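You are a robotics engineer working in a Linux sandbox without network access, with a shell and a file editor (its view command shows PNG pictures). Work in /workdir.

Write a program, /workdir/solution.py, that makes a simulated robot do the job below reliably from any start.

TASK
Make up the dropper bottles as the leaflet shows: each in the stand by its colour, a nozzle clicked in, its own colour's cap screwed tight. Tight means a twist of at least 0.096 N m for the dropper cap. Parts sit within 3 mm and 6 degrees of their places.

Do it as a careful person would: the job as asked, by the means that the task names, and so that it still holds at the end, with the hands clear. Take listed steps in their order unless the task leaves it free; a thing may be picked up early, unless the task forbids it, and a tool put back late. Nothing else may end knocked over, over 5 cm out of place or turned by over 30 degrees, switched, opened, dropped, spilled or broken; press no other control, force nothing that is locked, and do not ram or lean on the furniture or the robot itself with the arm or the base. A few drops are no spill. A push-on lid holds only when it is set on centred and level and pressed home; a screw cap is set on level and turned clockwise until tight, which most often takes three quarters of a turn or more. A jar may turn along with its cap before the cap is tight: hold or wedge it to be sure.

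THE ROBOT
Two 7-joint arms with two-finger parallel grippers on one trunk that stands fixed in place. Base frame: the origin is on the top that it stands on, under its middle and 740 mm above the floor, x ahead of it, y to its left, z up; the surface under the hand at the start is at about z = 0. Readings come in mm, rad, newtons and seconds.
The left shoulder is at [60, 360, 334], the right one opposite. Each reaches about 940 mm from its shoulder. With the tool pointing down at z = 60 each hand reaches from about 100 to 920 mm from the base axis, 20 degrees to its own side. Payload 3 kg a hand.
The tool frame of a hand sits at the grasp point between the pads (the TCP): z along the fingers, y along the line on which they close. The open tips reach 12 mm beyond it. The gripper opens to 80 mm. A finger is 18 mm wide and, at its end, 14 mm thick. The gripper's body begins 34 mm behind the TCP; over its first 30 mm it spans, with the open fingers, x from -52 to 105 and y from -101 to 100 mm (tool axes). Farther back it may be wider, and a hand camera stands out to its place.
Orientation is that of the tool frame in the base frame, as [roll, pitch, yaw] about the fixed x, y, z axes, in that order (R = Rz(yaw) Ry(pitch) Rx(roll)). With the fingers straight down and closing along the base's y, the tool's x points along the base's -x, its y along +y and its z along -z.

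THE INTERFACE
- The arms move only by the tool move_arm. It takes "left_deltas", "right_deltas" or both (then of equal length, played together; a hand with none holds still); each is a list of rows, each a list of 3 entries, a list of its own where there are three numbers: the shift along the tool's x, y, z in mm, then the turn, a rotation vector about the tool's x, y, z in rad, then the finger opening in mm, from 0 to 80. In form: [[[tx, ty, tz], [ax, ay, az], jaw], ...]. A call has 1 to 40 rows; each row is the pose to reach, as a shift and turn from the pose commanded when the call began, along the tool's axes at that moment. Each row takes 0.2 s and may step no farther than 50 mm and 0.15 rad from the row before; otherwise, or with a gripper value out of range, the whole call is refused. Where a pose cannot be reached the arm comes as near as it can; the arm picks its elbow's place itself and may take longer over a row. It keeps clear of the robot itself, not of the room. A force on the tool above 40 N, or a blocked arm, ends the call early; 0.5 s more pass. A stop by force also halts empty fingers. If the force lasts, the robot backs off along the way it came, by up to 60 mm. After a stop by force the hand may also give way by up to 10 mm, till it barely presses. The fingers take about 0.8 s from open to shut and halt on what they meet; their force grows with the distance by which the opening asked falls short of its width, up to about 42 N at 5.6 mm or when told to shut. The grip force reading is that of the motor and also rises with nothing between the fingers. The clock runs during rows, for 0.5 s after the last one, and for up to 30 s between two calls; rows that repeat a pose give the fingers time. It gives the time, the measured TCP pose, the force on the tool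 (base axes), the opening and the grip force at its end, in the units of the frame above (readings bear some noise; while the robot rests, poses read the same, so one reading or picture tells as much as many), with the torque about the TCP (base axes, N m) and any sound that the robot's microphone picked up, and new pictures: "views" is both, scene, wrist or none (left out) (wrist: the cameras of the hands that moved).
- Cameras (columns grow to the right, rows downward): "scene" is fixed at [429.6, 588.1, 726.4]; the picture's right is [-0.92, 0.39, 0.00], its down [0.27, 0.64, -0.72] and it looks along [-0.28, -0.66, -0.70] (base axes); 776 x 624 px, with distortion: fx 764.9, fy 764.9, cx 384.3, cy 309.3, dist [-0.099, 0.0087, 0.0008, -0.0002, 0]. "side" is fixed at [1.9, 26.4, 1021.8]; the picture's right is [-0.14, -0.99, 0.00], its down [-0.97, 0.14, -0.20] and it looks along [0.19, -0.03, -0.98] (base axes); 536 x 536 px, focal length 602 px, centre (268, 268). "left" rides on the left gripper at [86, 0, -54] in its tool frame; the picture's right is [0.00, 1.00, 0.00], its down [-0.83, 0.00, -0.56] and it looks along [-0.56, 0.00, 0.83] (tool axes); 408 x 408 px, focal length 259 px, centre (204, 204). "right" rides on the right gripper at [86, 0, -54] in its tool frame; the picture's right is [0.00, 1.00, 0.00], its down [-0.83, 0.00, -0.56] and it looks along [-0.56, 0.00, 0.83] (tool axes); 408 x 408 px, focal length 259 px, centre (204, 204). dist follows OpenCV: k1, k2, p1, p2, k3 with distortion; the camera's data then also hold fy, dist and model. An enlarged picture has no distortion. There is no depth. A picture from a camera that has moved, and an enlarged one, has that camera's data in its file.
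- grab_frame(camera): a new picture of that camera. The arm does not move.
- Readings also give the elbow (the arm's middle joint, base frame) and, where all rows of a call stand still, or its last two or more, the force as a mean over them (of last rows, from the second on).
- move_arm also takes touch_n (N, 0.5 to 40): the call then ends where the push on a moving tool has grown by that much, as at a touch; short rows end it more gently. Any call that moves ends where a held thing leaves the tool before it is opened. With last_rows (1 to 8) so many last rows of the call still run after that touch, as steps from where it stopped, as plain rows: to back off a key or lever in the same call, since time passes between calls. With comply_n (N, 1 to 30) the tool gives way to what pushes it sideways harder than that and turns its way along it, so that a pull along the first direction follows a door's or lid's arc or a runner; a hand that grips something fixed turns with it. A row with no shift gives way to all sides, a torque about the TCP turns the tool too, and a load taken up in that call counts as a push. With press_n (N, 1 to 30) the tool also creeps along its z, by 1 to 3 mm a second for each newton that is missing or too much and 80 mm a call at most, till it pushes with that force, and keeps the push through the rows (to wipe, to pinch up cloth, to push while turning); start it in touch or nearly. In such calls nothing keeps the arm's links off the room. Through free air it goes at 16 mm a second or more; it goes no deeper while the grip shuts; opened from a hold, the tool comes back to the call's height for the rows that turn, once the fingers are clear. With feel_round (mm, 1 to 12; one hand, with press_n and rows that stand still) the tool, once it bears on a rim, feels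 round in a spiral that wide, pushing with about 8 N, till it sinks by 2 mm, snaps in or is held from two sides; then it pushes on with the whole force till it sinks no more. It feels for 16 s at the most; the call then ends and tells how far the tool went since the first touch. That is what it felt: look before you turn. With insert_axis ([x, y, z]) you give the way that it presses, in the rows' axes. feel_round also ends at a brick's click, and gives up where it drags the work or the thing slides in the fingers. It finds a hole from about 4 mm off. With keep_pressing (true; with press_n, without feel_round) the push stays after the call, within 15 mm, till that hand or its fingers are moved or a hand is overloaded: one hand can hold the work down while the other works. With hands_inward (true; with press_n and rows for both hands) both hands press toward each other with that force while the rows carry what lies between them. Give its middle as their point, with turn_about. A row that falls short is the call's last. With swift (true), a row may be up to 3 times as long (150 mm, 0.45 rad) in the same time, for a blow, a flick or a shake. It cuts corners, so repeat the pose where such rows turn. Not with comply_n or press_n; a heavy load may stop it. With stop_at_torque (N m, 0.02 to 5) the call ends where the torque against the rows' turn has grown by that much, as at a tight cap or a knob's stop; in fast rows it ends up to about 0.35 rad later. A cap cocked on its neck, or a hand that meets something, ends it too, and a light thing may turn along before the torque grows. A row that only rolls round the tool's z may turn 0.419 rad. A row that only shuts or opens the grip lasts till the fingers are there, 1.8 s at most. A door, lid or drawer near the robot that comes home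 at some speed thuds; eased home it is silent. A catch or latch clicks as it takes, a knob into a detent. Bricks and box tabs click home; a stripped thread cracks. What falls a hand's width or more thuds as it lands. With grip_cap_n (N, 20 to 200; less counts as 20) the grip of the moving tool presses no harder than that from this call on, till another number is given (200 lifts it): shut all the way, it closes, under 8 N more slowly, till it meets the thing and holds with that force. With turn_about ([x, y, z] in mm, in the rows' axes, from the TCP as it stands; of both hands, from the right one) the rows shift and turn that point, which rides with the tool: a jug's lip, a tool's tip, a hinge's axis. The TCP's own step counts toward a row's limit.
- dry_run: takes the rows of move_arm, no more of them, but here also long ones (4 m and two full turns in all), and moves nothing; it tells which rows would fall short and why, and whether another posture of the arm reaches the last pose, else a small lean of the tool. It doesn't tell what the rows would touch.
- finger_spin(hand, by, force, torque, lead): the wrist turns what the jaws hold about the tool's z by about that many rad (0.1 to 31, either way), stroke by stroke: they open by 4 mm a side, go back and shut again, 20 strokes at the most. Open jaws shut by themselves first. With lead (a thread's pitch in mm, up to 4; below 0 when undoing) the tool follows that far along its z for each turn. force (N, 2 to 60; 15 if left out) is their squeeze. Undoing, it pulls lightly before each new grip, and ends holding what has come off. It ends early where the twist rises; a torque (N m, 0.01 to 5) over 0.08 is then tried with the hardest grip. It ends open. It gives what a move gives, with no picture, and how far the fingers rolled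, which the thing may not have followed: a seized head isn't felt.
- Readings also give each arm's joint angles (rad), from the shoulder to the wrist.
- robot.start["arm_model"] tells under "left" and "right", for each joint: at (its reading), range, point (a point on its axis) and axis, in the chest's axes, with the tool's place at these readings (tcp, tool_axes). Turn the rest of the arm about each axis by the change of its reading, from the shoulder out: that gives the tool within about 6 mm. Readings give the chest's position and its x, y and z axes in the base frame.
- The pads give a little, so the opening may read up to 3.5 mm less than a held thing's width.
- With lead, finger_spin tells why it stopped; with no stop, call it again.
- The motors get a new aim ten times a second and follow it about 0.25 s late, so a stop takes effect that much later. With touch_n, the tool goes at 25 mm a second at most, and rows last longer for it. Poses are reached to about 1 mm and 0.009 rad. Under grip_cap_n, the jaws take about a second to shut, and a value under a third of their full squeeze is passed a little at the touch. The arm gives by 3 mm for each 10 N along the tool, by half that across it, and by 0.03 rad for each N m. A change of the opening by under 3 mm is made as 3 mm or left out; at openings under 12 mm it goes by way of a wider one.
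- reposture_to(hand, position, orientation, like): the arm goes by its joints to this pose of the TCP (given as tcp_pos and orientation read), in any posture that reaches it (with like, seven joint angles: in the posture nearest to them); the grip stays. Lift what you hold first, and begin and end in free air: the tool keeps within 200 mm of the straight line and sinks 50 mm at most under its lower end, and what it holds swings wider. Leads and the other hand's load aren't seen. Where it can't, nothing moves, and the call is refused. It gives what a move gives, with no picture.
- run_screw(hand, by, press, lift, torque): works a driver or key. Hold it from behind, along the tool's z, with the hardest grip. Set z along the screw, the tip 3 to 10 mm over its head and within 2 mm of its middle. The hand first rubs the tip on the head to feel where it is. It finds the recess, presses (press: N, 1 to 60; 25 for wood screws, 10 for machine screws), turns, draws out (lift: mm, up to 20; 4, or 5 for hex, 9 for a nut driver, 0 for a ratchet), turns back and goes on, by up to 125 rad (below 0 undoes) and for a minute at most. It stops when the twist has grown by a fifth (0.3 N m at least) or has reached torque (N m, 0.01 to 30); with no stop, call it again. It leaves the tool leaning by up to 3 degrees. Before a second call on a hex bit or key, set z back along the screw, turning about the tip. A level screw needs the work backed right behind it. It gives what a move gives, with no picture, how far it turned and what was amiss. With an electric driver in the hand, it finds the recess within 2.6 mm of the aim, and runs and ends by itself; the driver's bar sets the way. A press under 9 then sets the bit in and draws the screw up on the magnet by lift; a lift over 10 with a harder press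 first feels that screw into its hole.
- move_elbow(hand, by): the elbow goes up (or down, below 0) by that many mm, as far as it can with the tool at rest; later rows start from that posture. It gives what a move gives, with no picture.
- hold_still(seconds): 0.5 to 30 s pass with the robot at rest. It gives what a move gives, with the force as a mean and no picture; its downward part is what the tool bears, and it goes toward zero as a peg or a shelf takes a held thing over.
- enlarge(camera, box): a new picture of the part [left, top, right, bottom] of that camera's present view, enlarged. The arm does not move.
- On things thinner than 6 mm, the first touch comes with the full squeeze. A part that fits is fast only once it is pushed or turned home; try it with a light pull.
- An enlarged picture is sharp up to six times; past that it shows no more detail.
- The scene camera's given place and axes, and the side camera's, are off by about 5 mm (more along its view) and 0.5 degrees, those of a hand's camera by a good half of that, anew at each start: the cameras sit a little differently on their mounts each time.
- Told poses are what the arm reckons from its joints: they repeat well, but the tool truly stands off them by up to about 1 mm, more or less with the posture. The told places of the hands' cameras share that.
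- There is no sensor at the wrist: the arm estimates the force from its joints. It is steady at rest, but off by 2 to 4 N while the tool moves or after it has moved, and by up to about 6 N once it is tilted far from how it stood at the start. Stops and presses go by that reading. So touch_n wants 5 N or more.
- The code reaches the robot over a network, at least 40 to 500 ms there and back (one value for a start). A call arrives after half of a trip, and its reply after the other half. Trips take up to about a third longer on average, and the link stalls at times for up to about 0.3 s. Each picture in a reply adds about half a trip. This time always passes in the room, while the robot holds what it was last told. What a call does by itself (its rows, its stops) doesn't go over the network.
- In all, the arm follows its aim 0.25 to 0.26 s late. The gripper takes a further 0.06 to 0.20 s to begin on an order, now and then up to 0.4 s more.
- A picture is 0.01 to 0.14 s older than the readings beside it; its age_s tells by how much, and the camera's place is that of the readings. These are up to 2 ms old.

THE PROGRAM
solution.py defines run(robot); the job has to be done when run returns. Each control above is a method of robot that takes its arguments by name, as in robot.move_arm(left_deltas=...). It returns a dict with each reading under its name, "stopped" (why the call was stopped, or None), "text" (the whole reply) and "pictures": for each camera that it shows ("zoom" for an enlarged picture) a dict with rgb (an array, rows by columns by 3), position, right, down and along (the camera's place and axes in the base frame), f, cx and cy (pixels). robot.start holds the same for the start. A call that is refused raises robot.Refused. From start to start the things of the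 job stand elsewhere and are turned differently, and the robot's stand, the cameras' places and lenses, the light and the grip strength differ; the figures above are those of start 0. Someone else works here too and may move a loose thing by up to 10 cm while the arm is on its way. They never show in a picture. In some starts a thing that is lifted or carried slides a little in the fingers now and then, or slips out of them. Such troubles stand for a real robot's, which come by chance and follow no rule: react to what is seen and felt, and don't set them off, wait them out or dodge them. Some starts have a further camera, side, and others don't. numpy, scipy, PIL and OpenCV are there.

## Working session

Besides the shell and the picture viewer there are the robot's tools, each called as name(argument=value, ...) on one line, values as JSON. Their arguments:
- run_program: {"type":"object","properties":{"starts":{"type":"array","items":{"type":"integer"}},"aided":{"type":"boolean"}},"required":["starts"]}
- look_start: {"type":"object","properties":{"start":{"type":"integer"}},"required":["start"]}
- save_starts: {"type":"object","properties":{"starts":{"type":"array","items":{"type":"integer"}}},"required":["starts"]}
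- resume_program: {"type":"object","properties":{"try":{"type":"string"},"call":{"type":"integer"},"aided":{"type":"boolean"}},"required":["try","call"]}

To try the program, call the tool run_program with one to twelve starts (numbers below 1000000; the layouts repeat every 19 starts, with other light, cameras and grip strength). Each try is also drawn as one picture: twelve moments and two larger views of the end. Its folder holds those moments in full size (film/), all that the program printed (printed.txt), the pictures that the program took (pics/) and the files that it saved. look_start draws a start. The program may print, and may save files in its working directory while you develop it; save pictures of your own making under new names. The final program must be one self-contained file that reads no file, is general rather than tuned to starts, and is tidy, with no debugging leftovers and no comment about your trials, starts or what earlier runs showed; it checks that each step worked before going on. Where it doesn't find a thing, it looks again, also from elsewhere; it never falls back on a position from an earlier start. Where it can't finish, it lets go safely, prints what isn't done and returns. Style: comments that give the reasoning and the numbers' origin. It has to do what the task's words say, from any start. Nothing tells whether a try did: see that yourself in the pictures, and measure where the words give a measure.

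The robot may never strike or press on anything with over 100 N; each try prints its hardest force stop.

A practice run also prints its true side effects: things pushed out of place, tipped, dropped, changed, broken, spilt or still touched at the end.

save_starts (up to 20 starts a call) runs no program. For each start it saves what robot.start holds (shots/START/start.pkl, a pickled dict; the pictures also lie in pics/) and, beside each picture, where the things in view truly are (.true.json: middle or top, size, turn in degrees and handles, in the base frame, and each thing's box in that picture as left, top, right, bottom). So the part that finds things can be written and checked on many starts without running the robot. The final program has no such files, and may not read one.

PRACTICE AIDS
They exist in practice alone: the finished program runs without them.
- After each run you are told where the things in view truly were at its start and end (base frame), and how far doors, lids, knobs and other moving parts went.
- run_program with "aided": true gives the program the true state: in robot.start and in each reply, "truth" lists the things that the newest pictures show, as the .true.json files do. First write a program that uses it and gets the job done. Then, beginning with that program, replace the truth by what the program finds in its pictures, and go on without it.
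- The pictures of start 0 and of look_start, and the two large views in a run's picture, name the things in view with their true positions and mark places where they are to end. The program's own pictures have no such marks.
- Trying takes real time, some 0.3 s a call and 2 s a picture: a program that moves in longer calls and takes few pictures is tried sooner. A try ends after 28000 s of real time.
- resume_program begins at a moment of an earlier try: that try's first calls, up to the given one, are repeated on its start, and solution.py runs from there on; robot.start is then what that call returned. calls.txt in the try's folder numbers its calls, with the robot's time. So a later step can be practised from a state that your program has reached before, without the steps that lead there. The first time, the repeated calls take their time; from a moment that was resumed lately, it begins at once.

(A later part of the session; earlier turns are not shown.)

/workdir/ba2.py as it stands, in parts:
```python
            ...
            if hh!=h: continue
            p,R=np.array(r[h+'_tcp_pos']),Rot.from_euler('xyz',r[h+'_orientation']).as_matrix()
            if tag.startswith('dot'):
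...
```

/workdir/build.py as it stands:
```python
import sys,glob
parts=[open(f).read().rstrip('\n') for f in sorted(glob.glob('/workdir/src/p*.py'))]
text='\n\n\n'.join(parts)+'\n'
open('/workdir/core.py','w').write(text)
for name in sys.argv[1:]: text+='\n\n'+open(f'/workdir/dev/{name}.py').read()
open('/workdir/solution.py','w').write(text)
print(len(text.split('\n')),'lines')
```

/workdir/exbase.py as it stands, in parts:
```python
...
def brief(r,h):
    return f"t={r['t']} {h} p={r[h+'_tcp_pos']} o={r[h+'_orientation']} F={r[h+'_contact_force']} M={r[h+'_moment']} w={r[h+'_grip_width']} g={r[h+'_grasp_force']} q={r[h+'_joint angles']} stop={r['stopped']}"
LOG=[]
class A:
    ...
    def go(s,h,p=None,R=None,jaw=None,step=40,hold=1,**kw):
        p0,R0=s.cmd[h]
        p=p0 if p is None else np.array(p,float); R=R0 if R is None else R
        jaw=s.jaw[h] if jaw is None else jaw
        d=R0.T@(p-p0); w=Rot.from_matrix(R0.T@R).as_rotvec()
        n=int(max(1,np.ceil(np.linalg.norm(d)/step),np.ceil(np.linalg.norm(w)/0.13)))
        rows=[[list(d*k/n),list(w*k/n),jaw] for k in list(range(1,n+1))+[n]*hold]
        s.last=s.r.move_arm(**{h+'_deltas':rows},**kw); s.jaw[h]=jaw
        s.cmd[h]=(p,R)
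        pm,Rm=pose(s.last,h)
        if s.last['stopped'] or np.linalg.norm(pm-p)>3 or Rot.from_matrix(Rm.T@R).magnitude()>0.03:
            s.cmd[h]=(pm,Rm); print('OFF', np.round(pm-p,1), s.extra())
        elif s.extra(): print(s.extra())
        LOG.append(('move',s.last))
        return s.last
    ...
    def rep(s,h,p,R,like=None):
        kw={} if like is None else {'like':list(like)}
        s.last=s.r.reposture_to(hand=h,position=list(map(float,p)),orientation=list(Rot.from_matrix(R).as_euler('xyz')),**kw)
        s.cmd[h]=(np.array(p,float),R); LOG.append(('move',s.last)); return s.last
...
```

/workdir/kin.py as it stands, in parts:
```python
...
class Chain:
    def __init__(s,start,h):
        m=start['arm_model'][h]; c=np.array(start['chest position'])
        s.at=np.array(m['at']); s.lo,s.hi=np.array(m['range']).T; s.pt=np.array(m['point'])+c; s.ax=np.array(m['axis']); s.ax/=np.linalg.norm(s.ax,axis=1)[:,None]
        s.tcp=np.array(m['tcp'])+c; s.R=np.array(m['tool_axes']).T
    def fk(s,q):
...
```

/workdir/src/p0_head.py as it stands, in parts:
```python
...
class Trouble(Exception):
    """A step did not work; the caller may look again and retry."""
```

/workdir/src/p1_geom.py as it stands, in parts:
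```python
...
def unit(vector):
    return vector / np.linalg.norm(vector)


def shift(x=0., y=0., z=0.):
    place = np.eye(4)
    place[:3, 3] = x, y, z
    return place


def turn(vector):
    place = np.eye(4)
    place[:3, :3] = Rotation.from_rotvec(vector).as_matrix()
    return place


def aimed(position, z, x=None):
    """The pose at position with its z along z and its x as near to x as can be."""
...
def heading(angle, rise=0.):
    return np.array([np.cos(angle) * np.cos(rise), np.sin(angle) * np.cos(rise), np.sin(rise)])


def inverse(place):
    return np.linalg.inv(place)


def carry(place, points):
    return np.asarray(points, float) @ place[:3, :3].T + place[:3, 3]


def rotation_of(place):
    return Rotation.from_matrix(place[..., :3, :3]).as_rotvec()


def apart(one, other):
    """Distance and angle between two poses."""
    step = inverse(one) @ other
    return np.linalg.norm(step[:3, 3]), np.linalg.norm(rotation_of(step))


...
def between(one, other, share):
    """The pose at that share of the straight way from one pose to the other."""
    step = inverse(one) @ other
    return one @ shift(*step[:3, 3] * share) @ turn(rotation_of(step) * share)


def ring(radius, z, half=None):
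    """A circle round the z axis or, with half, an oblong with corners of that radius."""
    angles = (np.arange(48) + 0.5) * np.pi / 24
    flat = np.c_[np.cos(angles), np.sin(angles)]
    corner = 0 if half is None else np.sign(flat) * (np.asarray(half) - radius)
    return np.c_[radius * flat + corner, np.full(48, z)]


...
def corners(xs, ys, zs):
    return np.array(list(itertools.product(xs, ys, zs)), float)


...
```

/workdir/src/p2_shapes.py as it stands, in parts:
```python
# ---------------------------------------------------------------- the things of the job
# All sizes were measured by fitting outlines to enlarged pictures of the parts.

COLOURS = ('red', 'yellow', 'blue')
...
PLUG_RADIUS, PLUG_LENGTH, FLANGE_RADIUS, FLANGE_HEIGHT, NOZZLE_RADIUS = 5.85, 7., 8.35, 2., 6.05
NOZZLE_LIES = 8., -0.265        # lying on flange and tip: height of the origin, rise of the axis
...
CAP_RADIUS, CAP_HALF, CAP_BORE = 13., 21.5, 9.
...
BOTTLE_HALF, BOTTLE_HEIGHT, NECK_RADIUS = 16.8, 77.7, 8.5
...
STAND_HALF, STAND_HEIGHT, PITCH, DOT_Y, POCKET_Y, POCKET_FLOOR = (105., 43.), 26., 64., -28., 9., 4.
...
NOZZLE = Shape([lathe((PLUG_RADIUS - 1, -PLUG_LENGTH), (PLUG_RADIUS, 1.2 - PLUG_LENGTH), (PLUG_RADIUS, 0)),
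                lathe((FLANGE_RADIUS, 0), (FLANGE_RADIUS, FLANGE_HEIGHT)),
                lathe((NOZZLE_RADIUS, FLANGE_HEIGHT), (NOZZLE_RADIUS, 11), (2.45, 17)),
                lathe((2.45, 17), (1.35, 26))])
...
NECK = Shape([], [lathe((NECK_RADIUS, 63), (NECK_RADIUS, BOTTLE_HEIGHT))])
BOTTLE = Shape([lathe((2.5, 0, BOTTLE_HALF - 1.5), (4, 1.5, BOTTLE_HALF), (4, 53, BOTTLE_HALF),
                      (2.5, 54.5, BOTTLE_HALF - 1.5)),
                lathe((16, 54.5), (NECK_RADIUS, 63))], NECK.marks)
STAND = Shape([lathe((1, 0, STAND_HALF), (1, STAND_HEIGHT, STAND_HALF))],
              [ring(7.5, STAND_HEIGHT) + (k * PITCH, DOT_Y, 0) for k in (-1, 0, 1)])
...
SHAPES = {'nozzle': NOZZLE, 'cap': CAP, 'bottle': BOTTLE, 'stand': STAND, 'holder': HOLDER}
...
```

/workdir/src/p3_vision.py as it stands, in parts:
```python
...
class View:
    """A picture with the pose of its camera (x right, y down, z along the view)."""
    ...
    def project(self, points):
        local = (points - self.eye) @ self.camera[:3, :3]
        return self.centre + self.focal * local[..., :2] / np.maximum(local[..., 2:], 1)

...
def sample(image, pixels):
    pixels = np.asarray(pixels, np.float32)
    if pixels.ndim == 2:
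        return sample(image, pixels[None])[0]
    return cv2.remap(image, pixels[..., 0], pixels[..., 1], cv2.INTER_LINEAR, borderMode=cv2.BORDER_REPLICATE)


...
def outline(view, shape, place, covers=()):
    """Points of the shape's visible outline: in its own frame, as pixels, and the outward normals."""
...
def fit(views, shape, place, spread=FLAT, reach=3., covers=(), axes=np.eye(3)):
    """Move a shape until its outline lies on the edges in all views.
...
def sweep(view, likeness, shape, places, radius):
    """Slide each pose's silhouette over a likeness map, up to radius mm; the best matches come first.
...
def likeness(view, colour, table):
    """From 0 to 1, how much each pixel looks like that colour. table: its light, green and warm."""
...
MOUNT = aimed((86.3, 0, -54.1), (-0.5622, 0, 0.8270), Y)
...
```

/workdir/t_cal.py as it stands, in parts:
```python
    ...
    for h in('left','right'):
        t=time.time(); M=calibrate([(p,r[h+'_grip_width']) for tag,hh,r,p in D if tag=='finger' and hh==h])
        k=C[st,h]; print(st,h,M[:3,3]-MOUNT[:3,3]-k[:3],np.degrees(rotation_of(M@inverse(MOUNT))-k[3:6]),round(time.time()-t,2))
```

```bash
cd /workdir && cat > src/p4_arm.py <<'E'
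# ---------------------------------------------------------------- the arms

TIP = 12.                 # the fingertips reach this far beyond the TCP
FINGER_HALF = 9.          # half a finger's width
PALM = -34.               # where the gripper's body begins


def finger_points(opening):
    """The fingers' surface in the tool frame: 14 mm thick at the tip and about 26 mm at the root."""
    points = []
    for z in (TIP, 7, 1, -6, -14, -24):
        thickness = np.interp(z, (PALM, -6, TIP), (26, 15.5, 14))
        section = corners(np.linspace(-FINGER_HALF, FINGER_HALF, 4), opening / 2 + np.linspace(0, thickness, 3), [z])
        points += [section, section * (1, -1, 1)]
    return np.vstack(points)


# The rest of the hand, with the spans that the robot's description gives: body, the block on its back, camera.
HAND_POINTS = np.vstack([corners(np.linspace(-32, 32, 5), np.linspace(-101, 101, 15), [PALM]),
                         corners((-32, 32), np.linspace(-101, 101, 9), (-65, -100)),
                         corners([0], (-101, 101), (-65, -100)),
                         corners((-52, -42), np.linspace(-45, 45, 7), (-39, -72)),
                         corners((50, 70, 88, 106), (-22, -7, 7, 22), (-44, -65, -88))])
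WRIST_BALLS = np.array([(0, 0, -135, 60), (0, 0, -175, 62), (0, 0, -225, 60)], float)    # x, y, z, radius
FOREARM_BALLS = ((0., 85), (0.25, 80), (0.5, 70), (0.75, 70), (1., 85))    # share of the way to the elbow, radius


class Chain:
    """An arm's kinematics, for many postures at once."""

    def __init__(self, model, chest):
        self.zero = np.array(model['at'])
        self.low, self.high = np.array(model['range']).T
        self.points = carry(chest, model['point'])
        self.axes = np.array([unit(chest[:3, :3] @ axis) for axis in model['axis']])
        self.tool = chest @ aimed(model['tcp'], model['tool_axes'][2], model['tool_axes'][0])

    def forward(self, joints):
        """Tool poses, and a point and the direction of each joint's axis."""
        place = np.tile(np.eye(4), (len(joints), 1, 1))
        points, axes = [], []
        for point, axis, angles in zip(self.points, self.axes, (joints - self.zero).T):
            points.append(place[:, :3, :3] @ point + place[:, :3, 3])
            axes.append(place[:, :3, :3] @ axis)
            cross = np.cross(np.eye(3), axis)
            place[:, :3, :3] @= (np.eye(3) + np.sin(angles)[:, None, None] * cross
                                 + (1 - np.cos(angles))[:, None, None] * (cross @ cross))
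            place[:, :3, 3] = points[-1] - place[:, :3, :3] @ point
        return place @ self.tool, np.stack(points, 1), np.stack(axes, 1)

    def solve(self, goals, seeds=None):
        """Postures for the goals by damped least squares, and which of them truly get there.

        Without seeds the search starts elbow up and facing the goal, and the last joint is wrapped into its range.
        """
        goals = np.asarray(goals)
        if seeds is None:
            wrist = goals[:, :2, 3] - 200 * goals[:, :2, 2] - self.points[0, :2]
            joints = np.tile([0, 0, 0, 2.2, 0, 1., 0], (len(goals), 1))
            joints[:, 0] = np.arctan2(wrist[:, 1], wrist[:, 0]) * np.sign(self.axes[0, 2])
        else:
            joints = np.broadcast_to(seeds, (len(goals), 7)).copy()
        low, high = self.low + 0.06, self.high - 0.06
        middle = (low + high) / 2
        for count in range(36 if seeds is None else 16):
            tools, points, axes = self.forward(joints)
            errors = np.c_[(goals[:, :3, 3] - tools[:, :3, 3]) / 300,
                           rotation_of(goals[:, :3, :3] @ tools[:, :3, :3].transpose(0, 2, 1))]
            slopes = np.concatenate([np.cross(axes, tools[:, None, :3, 3] - points) / 300, axes], 2)
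            loose = seeds is None and count < 12
            # The spare freedom keeps the elbow up and the joints off their stops.
            drift = 0.3 * (np.clip(joints, low + 0.3, high - 0.3) - joints)
            drift[:, 2] -= 0.15 * joints[:, 2]
            drift[:, 6] *= not loose
            wanted = errors - np.einsum('nji,nj->ni', slopes, drift)
            gram = slopes.transpose(0, 2, 1) @ slopes + 1e-4 * np.eye(6)
            step = drift + (slopes @ np.linalg.solve(gram, wanted[..., None]))[..., 0]
            joints = joints + step / np.maximum(np.abs(step).max(1, keepdims=True) / 0.5, 1)
            if loose:
                joints[:, 6] = (joints[:, 6] - middle[6] + np.pi) % (2 * np.pi) + middle[6] - np.pi
            joints[:, :7 - loose] = np.clip(joints, low, high)[:, :7 - loose]
        return joints, np.linalg.norm(errors, axis=1) < 0.006

    def balls(self, joints):
        """Centres and radii of the balls that wrap wrist and forearm."""
        tools, points, _ = self.forward(joints)
        wrist = WRIST_BALLS[:, :3] @ tools[:, :3, :3].transpose(0, 2, 1) + tools[:, None, :3, 3]
        shares, radii = np.array(FOREARM_BALLS).T
        forearm = points[:, 5, None] + shares[:, None] * (points[:, 3] - points[:, 5])[:, None]
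        return np.concatenate([wrist, forearm], 1), np.r_[WRIST_BALLS[:, 3], radii]


def clearance(points, blocks, radii=0., enough=60.):
    """For each set of points, the least distance to the table and the blocks (enough at most)."""
    room = np.minimum((points[..., 2] - radii).min(1), enough)
    middles = (points.min(1) + points.max(1)) / 2
    extents = np.linalg.norm(points.max(1) - middles, axis=1) + np.max(radii)
    for block in blocks:
        near = block.distance(middles) < extents + room
        if near.any():
            room[near] = np.minimum(room[near], (block.distance(points[near]) - radii).min(1))
    return room


def placed(tools, points):
    tools = np.asarray(tools)
    return points @ tools[:, :3, :3].transpose(0, 2, 1) + tools[:, None, :3, 3]


class Arm:
    """One arm with its gripper and camera. Both arms share the dict of the latest readings."""

    def __init__(self, robot, name, readings):
        self.robot, self.name, self.readings = robot, name, readings
        self.side = 1 if name == 'left' else -1
        axes = readings['chest axes']
        self.chain = Chain(readings['arm_model'][name], aimed(readings['chest position'], axes[2], axes[0]))
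        self.mount = MOUNT
        self.jaw = 80.
        self.still = False

    @property
    def tool(self):
        place = shift(*self.readings[self.name + '_tcp_pos'])
        place[:3, :3] = Rotation.from_euler('xyz', self.readings[self.name + '_orientation']).as_matrix()
        return place

    @property
    def joints(self):
        return np.array(self.readings[self.name + '_joint angles'])

    @property
    def opening(self):
        return self.readings[self.name + '_grip_width']

    @property
    def force(self):
        return np.array(self.readings[self.name + '_contact_force'])

    def call(self, control, **arguments):
        reply = getattr(self.robot, control)(**arguments)
        self.readings.update(reply)
        self.still = control == 'hold_still'
        return reply

    def rest(self):
        if not self.still:
            self.call('hold_still', seconds=0.5)

    def rows(self, poses):
        steps = inverse(self.tool) @ np.asarray(poses)
        return [[step[:3, 3].tolist(), rotation_of(step).tolist(), float(self.jaw)] for step in steps]

    def play(self, poses, **options):
        return self.call('move_arm', **{self.name + '_deltas': self.rows(poses)}, **options)

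    def line(self, goal, stride):
        """Poses from here to the goal, stride mm a row and turns in proportion (a row may be 50 mm, 0.15 rad)."""
        distance, angle = apart(self.tool, goal)
        count = int(max(distance / stride, angle / min(0.13, stride / 150))) + 1
        return [between(self.tool, goal, (k + 1) / count) for k in range(count)]

    def move(self, goal, stride=40., **options):
        """Go straight to the goal. Trouble if the arm is stopped or falls short."""
        poses = self.line(goal, stride)
        for first in range(0, len(poses), 20):
            reply = self.play(poses[first:first + 20], **options)
            if reply['stopped']:
                raise Trouble(f'the {self.name} arm was stopped: {reply["stopped"]}')
        distance, angle = apart(self.tool, goal)
        if distance > 12 or angle > 0.08:
            raise Trouble(f'the {self.name} arm fell short by {distance:.0f} mm and {angle:.2f} rad')

    def settle(self, goal):
        """Go to the goal and take out what the joints' friction leaves, down to 0.3 mm and 0.004 rad."""
        self.move(goal, 20)
        for _ in range(3):
            self.rest()
            distance, angle = apart(self.tool, goal)
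            if distance < 0.3 and angle < 0.004:
                return
            self.move(goal)
        distance, angle = apart(self.tool, goal)
        if distance > 1.5 or angle > 0.03:
            raise Trouble(f'the {self.name} arm cannot get to its place')

    def grip(self, opening, force=200):
        self.jaw = opening
        self.play([self.tool], grip_cap_n=force)
        self.rest()

    def repose(self, joints):
        tool = self.chain.forward(joints[None])[0][0]
        try:
            reply = self.call('reposture_to', hand=self.name, position=tool[:3, 3].tolist(), like=joints.tolist(),
                              orientation=Rotation.from_matrix(tool[:3, :3]).as_euler('xyz').tolist())
        except self.robot.Refused as refusal:
            raise Trouble(f'the {self.name} arm cannot take the posture: {refusal}') from None
        if reply['stopped']:
            raise Trouble(f'the {self.name} arm was stopped: {reply["stopped"]}')

    def fingers(self):
        """The two fingers as convex pieces in the base frame, a little enlarged."""
        inner = self.opening / 2
        pieces = [np.r_[corners((-9.3, 9.3), (inner - 1, inner + 14.5), (-6, 10.5)),
                        corners((-7, 7), (inner - 1, inner + 14), [11.7])],
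                  np.r_[corners((-9.3, 9.3), (inner + 7, inner + 15.5), [-5]),
                        corners((-11, 11), (inner + 1, inner + 27), [PALM])]]
        return [carry(self.tool, piece * (1, side, 1)) for piece in pieces for side in (-1, 1)]

    def picture(self, point=None, radius=None):
        """The whole picture or an enlarged one round that point (68 px of it at least: six times)."""
        self.rest()
        if point is None:
            return self.robot.grab_frame(camera=self.name)['pictures'][self.name]
        whole = self.readings['whole'][self.name]
        local = carry(inverse(self.tool @ self.mount), point)
        size, scale = np.array(whole['rgb'].shape[1::-1]), whole['f'] / max(local[2], 1)
        half = int(np.clip(radius * scale, 34, size.min() // 2))
        u, v = np.clip(np.round([whole['cx'], whole['cy']] + local[:2] * scale), half, size - half).astype(int).tolist()
        return self.robot.enlarge(camera=self.name, box=[u - half, v - half, u + half, v + half])['pictures']['zoom']

    def look(self, point=None, radius=None):
        picture = self.picture(point, radius)
        return View(picture, self.tool @ self.mount, self.fingers())

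    def calibrate(self):
        """Find the camera's seat from the fingers, nearly shut and wide open."""
        shots = []
        for opening, spots, radius in ((16, [0], 26), (80, [-47, 47], 15)):
            self.grip(opening)
            shots += [(self.picture(carry(self.tool, (8, y, 2)), radius), self.opening) for y in spots]
        self.mount = calibrate(shots)
E
cat > dev/log.py <<'E'
import pickle, re
np.set_printoptions(precision=2, suppress=True, linewidth=170)
LOGF = open('log.txt', 'w'); VIEWS = []
def log(*a): print(*a, file=LOGF, flush=True)
def extra(reply):
    return [l for l in reply['text'].split('\n') if l and not l.startswith(('t:', 'left_', 'right_', 'chest', 'left joints', 'right joints', 'head pan'))]
_call = Arm.call
def call(self, control, **a):
    r = _call(self, control, **a); h = self.name
    if control != 'hold_still' or extra(r):
        opt = {k: v for k, v in a.items() if not k.endswith('deltas') and k not in ('hand', 'position', 'orientation', 'like')}
        log(f"{r['t']:.1f} {h[0]} {control} {opt or ''} p={r[h+'_tcp_pos']} F={r[h+'_contact_force']} M={r[h+'_moment']} w={r[h+'_grip_width']} g={r[h+'_grasp_force']}", r['stopped'] or '', extra(r) or '')
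    return r
Arm.call = call
NDRAW = [0]
def draw(tag, views, shape=None, place=None, covers=()):
    ims = []
    for v in views:
        im = v.rgb[..., ::-1].copy()
        if shape is not None:
            for p in outline(v, shape, place, covers)[1]: cv2.circle(im, (int(round(p[0])), int(round(p[1]))), 1, (0, 255, 0), -1)
        ims.append(im)
    NDRAW[0] += 1; cv2.imwrite(f'fit{NDRAW[0]:03d}_{tag}.jpg', np.hstack(ims)); return NDRAW[0]
E
cat > dev/phys.py <<'E'
def down(yaw, tilt=0, at=(0,0,0)):
    return shift(*at) @ turn(Z*yaw) @ turn(Y*tilt) @ turn(Y*np.pi)
def goto(arm, T):
    q, ok = arm.chain.solve([T]); assert ok[0], 'no ik'
    arm.repose(q[0]); log('   q', q[0], 'got', arm.joints - q[0])
def tableof(v): return [np.median(c) for c in (v.light, v.green, v.warm)]
def lying(kind, xy, az):
    h, rise = NOZZLE_LIES if kind == 'nozzle' else (13, 0)
    T = aimed((0, 0, h), heading(az, rise), Z); m = carry(T, SHAPES[kind].middle)
    return shift(xy[0]-m[0], xy[1]-m[1]) @ T
def colour_of(v, p, table):
    u = v.project(np.array(p, float)).astype(int); sl = np.s_[max(u[1]-60,0):u[1]+60, max(u[0]-60,0):u[0]+60]
    return max(COLOURS, key=lambda c: likeness(v, c, table)[sl].sum())
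def best(arm, poses):
    q, ok = arm.chain.solve(poses); cost = np.abs(q[:, 6] + 0.785*1) + 100*~ok
    return poses[int(cost.argmin())]
def run(robot):
    R = dict(robot.start); R['whole'] = robot.start['pictures']
    L, Rt = Arm(robot, 'left', R), Arm(robot, 'right', R)
    T = robot.start['truth']; T = T['things'] if isinstance(T, dict) else T
    near = lambda name, xy: min((t for t in T if t['name'] == name), key=lambda t: np.hypot(t['centre'][0]-xy[0], t['centre'][1]-xy[1]))
    for a in (L, Rt):
        a.move(shift(-20, 0, 400 - a.tool[2, 3]) @ a.tool)
    for a in (L, Rt):
        goto(a, down(0, .3, (330, a.side*400, 400))); a.calibrate(); log(a.mount[:3, 3] - MOUNT[:3, 3])
    table = tableof(Rt.look()); log('table', table)
    st = near('bottle stand', (0, 0)); S = shift(*st['centre'][:2]) @ turn(Z*np.radians(st['yaw']))
    goto(L, down(-.5, 0, (*st['centre'][:2], 200)))
    v = L.look(carry(S, (0, 0, 20)), 125); S, sup = fit([v], STAND, S, reach=5); log('stand', S[:3, 3], rotation_of(S), sup, draw('stand', [v], STAND, S))
    b = near('paint bottle', (245, 188)); B = shift(*b['centre'][:2]) @ turn(Z*np.radians(b['yaw']))
    G = best(L, [B @ down(k*np.pi/2, 0, (0, 0, 50)) for k in range(4)]); g = inverse(B) @ G
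    goto(L, shift(z=130) @ G); L.grip(52)
    v = L.look(carry(B, BOTTLE.middle), 55); col = colour_of(v, carry(B, (0, 0, 45)), table)
    B, sup = fit([v], BOTTLE, B, reach=4); log('bottle', col, B[:3, 3], sup, draw('bottle', [v], BOTTLE, B))
    G = B @ g; L.settle(shift(z=45) @ G); L.move(G, 12); L.grip(0, 25)
    L.move(shift(z=90) @ G, 15)
    held = L.tool @ inverse(g); v = L.look(carry(held, (0, 0, 45)), 45)
    held, sup = fit([v], BOTTLE, held, (3, 3, 3, .05, .05, .05), 2); log('held', (inverse(L.tool) @ held)[:3], sup, draw('heldb', [v], BOTTLE, held))
    P = S @ shift((COLOURS.index(col) - 1)*PITCH, POCKET_Y)
    G2 = min((P @ turn(Z*k*np.pi/2) @ g for k in range(4)), key=lambda t: apart(L.tool, t)[1])
    L.move(shift(z=90) @ G2, 30); L.settle(shift(z=31) @ G2)
    L.play(L.line(shift(z=-2) @ G2, 4), touch_n=8); L.rest(); log('floor', L.tool[2, 3] - 50, L.force)
    L.grip(44); L.move(shift(z=70) @ L.tool, 20)
    Bp = P @ shift(z=POCKET_FLOOR); v1 = L.look(carry(Bp, (0, 0, 55)), 35); L.move(shift(0, 0, 20) @ L.tool @ turn(Z*1.0)); v2 = L.look(carry(Bp, (0, 0, 55)), 35)
    Bp, sup = fit([v1, v2], NECK, Bp, (5, 5, 10, 0, 0, 0), 3); log('neck', Bp[:3, 3] - P[:3, 3], sup, draw('neck', [v1, v2], NECK, Bp))
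    L.move(shift(z=150) @ L.tool); goto(L, down(0, 0, (330, 400, 400)))

    def fetch(kind, name, xy):
        t = near(name, xy); sh = SHAPES[kind]
        goto(Rt, down(0, 0, (*t['centre'][:2], 130)))
        v = Rt.look(np.array(t['centre'], float), 45); c = 'white' if kind == 'nozzle' else colour_of(v, t['centre'], table)
        m = sweep(v, likeness(v, c, table), sh, [lying(kind, t['centre'], a) for a in np.arange(24)*np.pi/12], 10)
        N, sup = fit([v], sh, m[0][1]); log(kind, c, [round(x[0], 2) for x in m[:4]], N[:3, 3], N[:3, 2], sup, draw(kind, [v], sh, N))
        if kind == 'cap':
            # which end is open: look from both ends
            vs = []
            for s in (1, -1):
                G = aimed(N[:3, 3] + (0, 0, 70), -Z, s*N[:3, 2]); goto(Rt, G); v = Rt.look(N[:3, 3], 30); vs.append(v)
                p = v.project(carry(N, ring(5, s*CAP_HALF))); log('end', s, sample(v.light, p).mean())
            draw('ends', vs, sh, N)
            if sample(vs[0].light, vs[0].project(carry(N, ring(5, CAP_HALF)))).mean() < sample(vs[1].light, vs[1].project(carry(N, ring(5, -CAP_HALF)))).mean(): N = N @ turn(X*np.pi)
            g = aimed((4, 0, -10), -X, -Z)
        else: g = aimed((4.5, 0, -10), -X, -Z)
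        G = N @ g; goto(Rt, G @ shift(z=-100)); Rt.grip(36 if kind == 'cap' else 24); vs = [Rt.look(carry(N, sh.middle), 30)]
        Rt.move(G @ shift(z=-45)); vs.append(Rt.look(carry(N, sh.middle), 28))
        N2, sup = fit(vs, sh, N); log('refit', N2[:3, 3] - N[:3, 3], sup, draw(kind, vs, sh, N2)); N = N2
        G = N @ g; Rt.settle(G @ shift(z=-16)); Rt.settle(G); Rt.grip(0, 25); g = inverse(N) @ Rt.tool
        Rt.move(shift(z=120) @ G, 20); draw('giver', [Rt.look(carry(Rt.tool, (0, 0, 4)), 30)], sh, Rt.tool @ inverse(g))
        Rt.move(shift(z=200) @ Rt.tool)
        goto(Rt, aimed((330, -10, 330), (0, 1, -1), (0, -1, -1)))
        N = Rt.tool @ inverse(g); depth = FLANGE_HEIGHT + TIP + .3 if kind == 'nozzle' else 18
        log('N', N[:3])
        return N, depth, sh
    pickle.dump((S, Bp), open('state.pkl', 'wb'))
    N, depth, sh = fetch('nozzle', 'dropper nozzle', (413, -217))
    goto(L, aimed((330, 100, 440), (0, -1, -1), (1, 0, 0)))
E
sed -i 's/goto(Rt, aimed((330, -10, 330), (0, 1, -1), (0, -1, -1)))/goto(Rt, aimed((330, -10, 330), (0, 1, -1), (0, -1, -1)))/' dev/phys.py; python build.py log phys
```

```text
811 lines
```

```bash
cd /workdir && python - <<'E'
s=open('dev/phys.py').read()
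s=s[:s.index("    pickle.dump((S, Bp)")]
s+='''    def take(N, depth, sh, x, opening):
        G = aimed(N[:3, 3] + depth*N[:3, 2], -N[:3, 2], x)
        goto(L, G @ shift(z=-110)); L.grip(opening + 20); vs = [L.look(carry(N, sh.middle), 30)]
        L.move(G @ shift(z=-45)); vs.append(L.look(carry(N, sh.middle), 26))
        N2, sup = fit(vs, sh, N, (3, 3, 3, .1, .1, .1), 3, Rt.fingers()); log('offered', (inverse(N) @ N2)[:3, 2:].T, sup, draw('offer', vs, sh, N2, Rt.fingers())); N = N2
        G = aimed(N[:3, 3] + depth*N[:3, 2], -N[:3, 2], x); L.grip(opening)
        L.settle(G @ shift(z=-12)); L.settle(G); draw('taken', [L.look(carry(N, sh.middle), 30)], sh, N); L.grip(0, 25); log('both', Rt.force, Rt.opening)
        Rt.grip(opening + 4); g = inverse(N) @ L.tool
        L.move(L.tool @ shift(z=-70), 15)
        goto(Rt, down(0, 0, (330, -400, 400)))
        G = best(L, [shift(0, 0, 200) @ Bp @ down(k*np.pi/2) for k in range(4)]); goto(L, G)
        N = L.tool @ inverse(g); v = L.look(carry(N, sh.middle), 26)
        N2, sup = fit([v], sh, N, (2, .3, 2, .02, .1, 0), 2, axes=L.tool[:3, :3]); log('inhand', (inverse(L.tool) @ N2)[:3, 2:].T, sup, draw('inhand', [v], sh, N2))
        return inverse(N2) @ L.tool
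    def over(g, z):
        N = L.tool @ inverse(g)
        return aimed(Bp[:3, 3] + (0, 0, BOTTLE_HEIGHT + z), Z, N[:3, 0]) @ g
    N, depth, sh = fetch('nozzle', 'dropper nozzle', (413, -217))
    g = take(N, depth, sh, (-1, 0, 0), 20)
    L.settle(over(g, 30)); v = L.look(carry(Bp, (0, 0, 75)), 25); B2, sup = fit([v], NECK, Bp, (3, 3, 0, 0, 0, 0), 2); log('neck', B2[:3, 3] - Bp[:3, 3], sup, draw('neck', [v], NECK, B2))
    L.settle(over(g, 10))
    for k in range(24):
        L.play([shift(z=-1) @ L.tool]); L.rest(); log('  z', (L.tool @ inverse(g))[2, 3] - Bp[2, 3] - BOTTLE_HEIGHT, L.force, L.opening)
        if L.force[2] > 32: break
    draw('pressed', [L.look(carry(Bp, (0, 0, 80)), 25)])
    L.move(shift(z=8) @ L.tool, 4); L.grip(24); L.move(shift(z=60) @ L.tool, 20)
    Nn = Bp @ shift(z=BOTTLE_HEIGHT); v = L.look(carry(Bp, (0, 0, 80)), 25); N2, sup = fit([v], NOZZLE, Nn, (.5, .5, 3, .02, .02, 0), 2); log('seated', N2[:3, 3] - Nn[:3, 3], sup, draw('seated', [v], NOZZLE, N2))
    L.move(shift(z=150) @ L.tool); goto(L, down(0, 0, (330, 400, 400)))
    N, depth, sh = fetch('cap', 'dropper cap', (411, -350))
    g = take(N, 13.5, sh, (0, 1, -1), 34)
    L.settle(over(g, 52)); L.settle(over(g, 25))
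    L.play(L.line(over(g, 5), 3), touch_n=6); L.rest(); log('  z', (L.tool @ inverse(g))[2, 3] - Bp[2, 3] - BOTTLE_HEIGHT - CAP_HALF, L.force, L.opening)
    draw('capon', [L.look(carry(Bp, (0, 0, 80)), 30)])
    for k in range(2):
        r = L.call('finger_spin', hand='left', by=12., force=20, torque=0.13, lead=3.); L.rest()
        log('  z', (L.tool @ inverse(g))[2, 3] - Bp[2, 3] - BOTTLE_HEIGHT - CAP_HALF, L.force, L.opening)
    L.jaw = 36; L.move(shift(z=70) @ L.tool, 20); draw('done', [L.look(carry(Bp, (0, 0, 80)), 40)])
'''
open('dev/phys.py','w').write(s)
E
python build.py log phys
```

```text
845 lines
```

run_program(starts=[1], aided=true)

```text
start 1: the program crashed; ended at 20 s after 22 calls; force stops 0; side effects: none; picture: runs/007_start1/film.png
truly, at the start (base frame, mm): bottle stand middle [350.0, 29.0, 13.0], turned 48.0 degrees; paint bottle middle [245.0, 188.0, 39.0], turned -118.0 degrees; paint bottle middle [421.0, 212.0, 39.0], turned 36.0 degrees; paint bottle middle [121.0, 53.0, 39.0], turned 84.0 degrees; dropper nozzle middle [203.0, -149.0, 6.0], turned -25.0 degrees; dropper cap middle [411.0, -350.0, 13.0], turned -57.0 degrees; dropper nozzle middle [296.0, -118.0, 6.0], turned -177.0 degrees; dropper cap middle [141.0, -183.0, 13.0], turned 129.0 degrees; dropper nozzle middle [413.0, -217.0, 6.0], turned 133.0 degrees; dropper cap middle [222.0, -266.0, 13.0], turned -81.0 degrees; dropper leaflet middle [587.0, -85.0, 133.0], turned -85.0 degrees; box lid middle [595.0, 460.0, 147.0], turned -90.0 degrees; paint pot middle [630.0, -470.0, 44.0], turned -93.0 degrees; nozzle holder middle [330.0, -175.0, 8.0], turned -90.0 degrees; paint pot middle [580.0, -560.0, 44.0], turned -66.0 degrees; storage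 box middle [595.0, 460.0, 76.0], turned -90.0 degrees
truly, at the end (base frame, mm): bottle stand middle [350.0, 29.0, 13.0], turned 48.0 degrees; paint bottle middle [245.0, 188.0, 39.0], turned -118.0 degrees; paint bottle middle [421.0, 212.0, 39.0], turned 36.0 degrees; paint bottle middle [121.0, 53.0, 39.0], turned 84.0 degrees; dropper nozzle middle [203.0, -149.0, 6.0], turned -25.0 degrees; dropper cap middle [411.0, -350.0, 13.0], turned -57.0 degrees; dropper nozzle middle [296.0, -118.0, 6.0], turned -177.0 degrees; dropper cap middle [141.0, -183.0, 13.0], turned 129.0 degrees; dropper nozzle middle [413.0, -217.0, 6.0], turned 133.0 degrees; dropper cap middle [222.0, -266.0, 13.0], turned -81.0 degrees; nozzle holder middle [330.0, -175.0, 8.0], turned -90.0 degrees; dropper leaflet middle [587.0, -85.0, 133.0], turned -85.0 degrees
Traceback (most recent call last):
  File "solution.py", line 766, in run
    goto(L, shift(z=130) @ G); L.grip(52)
    ~~~~^^^^^^^^^^^^^^^^^^^^^
  File "solution.py", line 738, in goto
    q, ok = arm.chain.solve([T]); assert ok[0], 'no ik'
                                         ~~^^^
AssertionError: no ik
```

```bash
cd /workdir && cut -c1-220 runs/007_start1/log.txt | tail -12; cat > t_ik.py <<'E'
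from core import *
import pickle,time
np.set_printoptions(precision=2,suppress=True,linewidth=170)
R=pickle.load(open('shots/1/start.pkl','rb')); L=Arm(None,'left',R)
def down(yaw, tilt=0, at=(0,0,0)): return shift(*at) @ turn(Z*yaw) @ turn(Y*tilt) @ turn(Y*np.pi)
for z in (50,180):
    G=[down(np.radians(-118)+k*np.pi/2,0,(245,188,z)) for k in range(4)]
    print(L.chain.solve(G))
for r in (180,200,220,240,260,280,300):
    print(r,[int(L.chain.solve([down(0,0,(60+r,360,z))])[1][0]) for z in (10,50,100,150,200,250,300,400)])
E
python t_ik.py
```

```text
5.7 l move_arm {'grip_cap_n': 200} p=[329.7, 399.6, 399.9] F=[0.7, -0.2, -0.3] M=[0.06, 0.02, 0.05] w=16.3 g=0.0  
8.3 l move_arm {'grip_cap_n': 200} p=[329.7, 399.6, 399.8] F=[0.6, -0.1, -0.3] M=[0.06, 0.0, 0.05] w=80.0 g=0.1  
[ 0.99  0.13 -2.84]
11.0 r reposture_to  p=[329.4, -400.0, 400.5] F=[1.3, -1.0, -1.0] M=[0.24, 0.08, 0.05] w=80.0 g=0.0  
   q [-0.12 -0.71 -0.    2.5  -0.04  1.65 -0.12] got [ 0.01 -0.   -0.    0.   -0.    0.    0.  ]
12.4 r move_arm {'grip_cap_n': 200} p=[329.9, -400.1, 400.1] F=[0.5, -2.1, -1.0] M=[0.33, -0.04, 0.03] w=16.3 g=0.0  
15.3 r move_arm {'grip_cap_n': 200} p=[329.8, -400.1, 400.0] F=[0.6, -2.0, -1.0] M=[0.31, -0.03, 0.04] w=80.0 g=0.0  
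[-1.59  0.49  4.77]
table [np.float32(4.944851), np.float32(0.042577982), np.float32(0.012230873)]
19.2 l reposture_to  p=[349.6, 28.6, 199.2] F=[-2.0, 0.5, 0.2] M=[-0.03, -0.18, 0.14] w=80.0 g=0.0  
   q [ 0.85 -0.1   0.    2.58  0.    0.67  0.35] got [-0.06  0.    0.06 -0.    0.01  0.   -0.01]
stand [348.96  28.45   0.  ] [0.   0.   0.84] 0.8493975903614458 1
(array([[ 0.54,  0.06, -0.04,  2.98, -0.79, -0.  , -0.77],
       [ 0.88,  0.04,  0.08,  2.98,  0.65, -0.01, -0.18],
       [ 0.95,  0.06,  0.05,  2.98,  0.79, -0.  ,  1.29],
       [ 0.57,  0.05, -0.06,  2.98, -0.75, -0.01, -2.37]]), array([False, False, False, False]))
(array([[ 0.77, -0.81, -0.04,  2.98, -0.04,  0.77, -1.29],
       [ 0.75, -0.81,  0.01,  2.98,  0.01,  0.77,  0.26],
       [ 0.68, -0.81,  0.11,  2.98,  0.12,  0.78,  1.76],
       [ 0.81, -0.81, -0.11,  2.98, -0.12,  0.78, -2.81]]), array([False, False, False, False]))
180 [0, 0, 0, 0, 0, 0, 0, 1]
200 [0, 0, 0, 0, 0, 0, 0, 1]
220 [0, 0, 0, 0, 0, 0, 0, 1]
240 [0, 0, 0, 0, 0, 0, 0, 1]
260 [0, 0, 0, 0, 0, 0, 1, 1]
280 [0, 0, 0, 0, 0, 0, 1, 1]
300 [1, 0, 0, 0, 0, 1, 1, 1]
```

```bash
cd /workdir && sed -i "s/b = near('paint bottle', (245, 188))/b = near('paint bottle', (421, 212))/" dev/phys.py && python build.py log phys
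```

```text
845 lines
```

run_program(starts=[1], aided=true)

```text
start 1: the program ran to its end; ended at 395 s after 287 calls; force stops 0; side effects: none; picture: runs/008_start1/film.png
truly, at the start (base frame, mm): bottle stand middle [350.0, 29.0, 13.0], turned 48.0 degrees; paint bottle middle [245.0, 188.0, 39.0], turned -118.0 degrees; paint bottle middle [421.0, 212.0, 39.0], turned 36.0 degrees; paint bottle middle [121.0, 53.0, 39.0], turned 84.0 degrees; dropper nozzle middle [203.0, -149.0, 6.0], turned -25.0 degrees; dropper cap middle [411.0, -350.0, 13.0], turned -57.0 degrees; dropper nozzle middle [296.0, -118.0, 6.0], turned -177.0 degrees; dropper cap middle [141.0, -183.0, 13.0], turned 129.0 degrees; dropper nozzle middle [413.0, -217.0, 6.0], turned 133.0 degrees; dropper cap middle [222.0, -266.0, 13.0], turned -81.0 degrees; dropper leaflet middle [587.0, -85.0, 133.0], turned -85.0 degrees; box lid middle [595.0, 460.0, 147.0], turned -90.0 degrees; paint pot middle [630.0, -470.0, 44.0], turned -93.0 degrees; nozzle holder middle [330.0, -175.0, 8.0], turned -90.0 degrees; paint pot middle [580.0, -560.0, 44.0], turned -66.0 degrees; storage box middle [595.0, 460.0, 76.0], turned -90.0 degrees
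truly, at the end (base frame, mm): bottle stand middle [350.0, 29.0, 13.0], turned 48.0 degrees; paint bottle middle [245.0, 188.0, 39.0], turned -118.0 degrees; paint bottle middle [342.0, 35.0, 43.0], turned 48.0 degrees; paint bottle middle [121.0, 53.0, 39.0], turned 84.0 degrees; dropper nozzle middle [203.0, -149.0, 6.0], turned -25.0 degrees; dropper cap middle [342.0, 34.0, 89.0], turned -71.0 degrees; dropper nozzle middle [296.0, -118.0, 6.0], turned -177.0 degrees; dropper cap middle [141.0, -183.0, 13.0], turned 129.0 degrees; dropper nozzle middle [342.0, 35.0, 92.0], turned 124.0 degrees; dropper cap middle [222.0, -266.0, 13.0], turned -81.0 degrees; nozzle holder middle [330.0, -175.0, 8.0], turned -90.0 degrees; dropper leaflet middle [587.0, -85.0, 133.0], turned -85.0 degrees
```

```bash
cd /workdir && grep -v "move_arm  p=" runs/008_start1/log.txt | cut -c1-420 | sed -n '12,200p' | grep -v "^   q\|reposture"; ls runs/008_start1/*.jpg
```

```text
stand [349.41  28.29   0.  ] [0.   0.   0.84] 0.8493975903614458 1
25.2 l move_arm {'grip_cap_n': 200} p=[420.4, 212.1, 179.9] F=[0.0, -0.9, -0.9] M=[0.12, -0.14, 0.03] w=52.0 g=0.1  
bottle yellow [420.6  211.26   0.  ] 0.48760330578512395 2
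36.6 l move_arm {'grip_cap_n': 25} p=[421.1, 211.2, 49.7] F=[-1.1, 0.1, 0.3] M=[-0.2, -0.15, 0.18] w=32.9 g=21.6  
held [[-0.    1.   -0.03 -0.62]
 [ 1.    0.    0.   -0.15]
 [ 0.   -0.03 -1.   50.32]] 0.7010309278350515 3
52.3 l move_arm {'touch_n': 8} p=[341.9, 34.9, 53.7] F=[0.1, 0.7, -0.3] M=[-0.12, -0.07, 0.23] w=32.9 g=21.8 stopped in row 9 (left hand): the force on the tool changed by as much as was asked; the commanded pose now lies on the row's line, as far along as the tool got ["stopped in row 9 (left hand): the force on the tool changed by as much as was asked; the commanded pose now lies on the row's line, as far along as 
floor 3.700000000000003 [ 0.1  0.8 -0.5]
54.7 l move_arm {'grip_cap_n': 200} p=[341.9, 34.8, 53.7] F=[0.0, 0.8, 0.2] M=[-0.11, -0.08, 0.22] w=43.9 g=0.1  
neck [-1.06  0.77  3.76] 0.4965986394557823 4
nozzle white [0.88, 0.69, 0.63, 0.63] [ 413.29 -226.16    8.  ] [ 0.04  0.96 -0.26] 1.0 5
72.9 r move_arm {'grip_cap_n': 200} p=[414.0, -208.8, 111.6] F=[-0.2, 0.3, 0.0] M=[-0.04, -0.31, 0.18] w=24.4 g=0.0  
refit [-0.09  0.2   0.  ] 1.0 6
90.6 r move_arm {'grip_cap_n': 25} p=[413.1, -234.1, 15.2] F=[0.5, 0.4, 0.4] M=[0.19, -0.02, 0.09] w=10.1 g=27.6  
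N [[  0.01   1.     0.   329.52]
 [ -0.71   0.     0.71   0.1 ]
 [  0.71  -0.01   0.71 333.95]]
102.5 l move_arm {'grip_cap_n': 200} p=[330.1, 87.9, 421.8] F=[0.4, -0.5, -1.0] M=[-0.12, 0.11, 0.02] w=39.8 g=0.0  
offered [[ 0.02  0.06  1.  ]
 [ 0.73 -1.22  0.62]] 0.8 8
106.9 l move_arm {'grip_cap_n': 200} p=[329.7, 42.6, 375.5] F=[0.9, -0.7, 0.1] M=[0.04, 0.17, 0.11] w=20.0 g=0.1  
118.8 l move_arm {'grip_cap_n': 25} p=[329.5, 10.0, 345.3] F=[0.0, -1.1, -0.7] M=[-0.15, 0.05, 0.06] w=10.8 g=24.3  
both [ 2.5 -0.8 -0.1] 10.1
121.0 r move_arm {'grip_cap_n': 200} p=[329.8, -10.2, 330.4] F=[2.3, -1.0, -0.2] M=[0.01, 0.03, -0.1] w=24.2 g=0.0  
inhand [[ 0.05 -0.   -1.  ]
 [-0.06  0.01 15.42]] 0.8095238095238095 10
neck [-0.08 -0.19  0.  ] 0.48299319727891155 11
  z 9.233410797806727 [ 0.6 -1.   0.6] 10.8
  z 8.333410797806721 [ 0.9 -0.8  2.2] 10.8
  z 7.933410797806715 [ 0.2 -0.2  4. ] 10.8
  z 7.533410797806738 [0.2 0.2 5. ] 10.8
  z 7.433410797806715 [0.  0.5 6.4] 10.8
  z 6.733410797806727 [-0.3  0.7  8.2] 10.8
  z 6.733410797806727 [-0.4  1.   9.5] 10.8
  z 6.6327822038497715 [-2.  -0.2 11.2] 10.8
  z 6.032782203849777 [-2.2  0.  13.3] 10.8
  z 5.732782203849766 [-1.1  0.6 15.4] 10.8
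  z 4.832782203849774 [-1.5  1.3 15.3] 10.8
  z 4.232872091513514 [-1.5  1.3 16.9] 10.8
  z 4.232872091513514 [-2.   1.8 17.8] 10.8
  z 3.832382629147304 [-2.2  2.1 19.7] 10.8
  z 3.4323826291472983 [-2.3  2.5 22. ] 10.8
  z 3.3335284610592453 [-3.1  3.3 22.9] 10.8
176.7 l hold_still {'seconds': 0.5} p=[342.3, 33.4, 96.5] F=[-2.4, 2.2, 17.9] M=[-0.04, -0.04, 0.1] w=10.8 g=24.4  ['heard: snap']
  z -0.36647153894075757 [-2.4  2.2 17.9] 10.8
  z -0.4664715389407519 [-2.9  3.1 21.3] 10.8
  z -0.667617370852696 [-3.   2.6 23.1] 10.8
  z -0.7682429235147765 [-3.6  1.  23.5] 10.8
  z -0.7682429235147765 [-4.1  2.  26.2] 10.8
  z -0.8695312740554755 [-4.5  2.5 28.7] 10.8
  z -0.8683263797488934 [-5.2  3.3 31.4] 10.8
  z -0.8694478106393717 [-5.7  4.  34. ] 10.8
192.8 l move_arm {'grip_cap_n': 200} p=[342.0, 33.8, 96.0] F=[-0.5, -0.5, 0.7] M=[-0.06, -0.16, 0.03] w=23.9 g=0.1  
seated [ 0.7  -0.67  0.87] 0.651685393258427 13
cap red [0.91, 0.9, 0.78, 0.76] [ 411.94 -350.31   13.  ] [ 0.55 -0.84  0.  ] 0.9784172661870504 14
end 1 2.8265448
end -1 3.98234
220.8 r move_arm {'grip_cap_n': 200} p=[416.9, -358.7, 117.0] F=[1.0, -0.1, 0.5] M=[0.04, 0.07, -0.06] w=36.1 g=0.1  
refit [-0.54  0.46  0.  ] 0.9328358208955224 16
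238.3 r move_arm {'grip_cap_n': 25} p=[416.4, -358.1, 17.8] F=[0.0, 0.6, 0.7] M=[-0.21, 0.1, -0.14] w=25.1 g=24.1  
N [[  0.     1.     0.   330.72]
 [ -0.71  -0.     0.71  -0.13]
 [  0.71  -0.     0.71 333.69]]
249.8 l move_arm {'grip_cap_n': 200} p=[331.0, 87.1, 421.1] F=[0.7, -0.2, 0.4] M=[-0.06, 0.06, -0.01] w=53.8 g=0.1  
offered [[ 0.01 -0.    1.  ]
 [-0.09 -0.97 -0.14]] 0.9826086956521739 18
254.3 l move_arm {'grip_cap_n': 200} p=[330.9, 41.0, 375.3] F=[-0.4, 0.6, -0.2] M=[-0.13, 0.02, 0.06] w=33.8 g=0.1  
270.7 l move_arm {'grip_cap_n': 25} p=[329.8, 9.0, 342.9] F=[-0.6, -0.5, 0.5] M=[0.11, 0.07, 0.15] w=26.0 g=25.4  
both [ 1.9 -1.5 -1.5] 25.1
272.8 r move_arm {'grip_cap_n': 200} p=[330.0, -10.0, 330.1] F=[1.7, -1.8, -1.4] M=[0.14, 0.12, -0.02] w=38.0 g=0.1  
inhand [[ 0.01 -0.   -1.  ]
 [ 0.31  0.01 12.83]] 0.9818181818181818 20
295.5 l move_arm {'touch_n': 6} p=[341.7, 35.3, 116.5] F=[-0.9, 0.0, -0.2] M=[-0.15, -0.17, -0.02] w=26.0 g=24.5 stopped in row 3 (left hand): the force on the tool changed by as much as was asked; the commanded pose now lies on the row's line, as far along as the tool got ["stopped in row 3 (left hand): the force on the tool changed by as much as was asked; the commanded pose now lies on the row's line, as far along
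  z 0.6038195321924604 [-1.   0.2 -0.1] 26.0
347.7 l finger_spin {'by': 12.0, 'force': 20, 'torque': 0.13, 'lead': 3.0} p=[341.1, 35.1, 115.1] F=[-1.1, 0.1, 0.6] M=[-0.1, -0.16, 0.02] w=40.2 g=0.0  ['fingers rolled: 12.008', 'strokes: 6']
  z -0.6934296021537847 [-1.   0.2  0.7] 40.2
391.4 l finger_spin {'by': 12.0, 'force': 20, 'torque': 0.13, 'lead': 3.0} p=[340.9, 34.7, 115.1] F=[-0.8, -0.4, -0.2] M=[0.0, -0.11, -0.04] w=39.3 g=0.0  ['fingers rolled: 12.008', 'strokes: 5']
  z -0.697638154197648 [-0.9 -0.5 -0.2] 39.3
runs/008_start1/fit001_stand.jpg
runs/008_start1/fit002_bottle.jpg
runs/008_start1/fit003_heldb.jpg
runs/008_start1/fit004_neck.jpg
runs/008_start1/fit005_nozzle.jpg
runs/008_start1/fit006_nozzle.jpg
runs/008_start1/fit007_giver.jpg
runs/008_start1/fit008_offer.jpg
runs/008_start1/fit009_taken.jpg
runs/008_start1/fit010_inhand.jpg
runs/008_start1/fit011_neck.jpg
runs/008_start1/fit012_pressed.jpg
runs/008_start1/fit013_seated.jpg
runs/008_start1/fit014_cap.jpg
runs/008_start1/fit015_ends.jpg
runs/008_start1/fit016_cap.jpg
runs/008_start1/fit017_giver.jpg
runs/008_start1/fit018_offer.jpg
runs/008_start1/fit019_taken.jpg
runs/008_start1/fit020_inhand.jpg
runs/008_start1/fit021_capon.jpg
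runs/008_start1/fit022_done.jpg
```

```bash
cd /workdir && cat > mont.py <<'E'
import sys,cv2,numpy as np,os
out,cols,size=sys.argv[1],int(sys.argv[2]),int(sys.argv[3]); ims=[]
for f in sys.argv[4:]:
    im=cv2.imread(f); h,w=im.shape[:2]
    parts=[im[:,k:k+h] for k in range(0,w,h)] if w%h==0 else [im]
    for p in parts:
        p=cv2.resize(p,(size,size*p.shape[0]//p.shape[1]),interpolation=cv2.INTER_AREA); c=np.zeros((size,size,3),np.uint8); c[:p.shape[0]]=p[:size]
        cv2.putText(c,os.path.basename(f)[:-4].replace('fit',''),(3,13),0,.45,(0,255,255),1); ims.append(c)
while len(ims)%cols: ims.append(ims[0]*0)
cv2.imwrite(out,np.vstack([np.hstack(ims[i:i+cols]) for i in range(0,len(ims),cols)]))
E
cd runs/008_start1 && python ../../mont.py ../../v/a.png 5 300 fit00[1-47-9]*.jpg fit01[0-3]*.jpg fit015* fit018* fit02*
```

```text
(no output)
```

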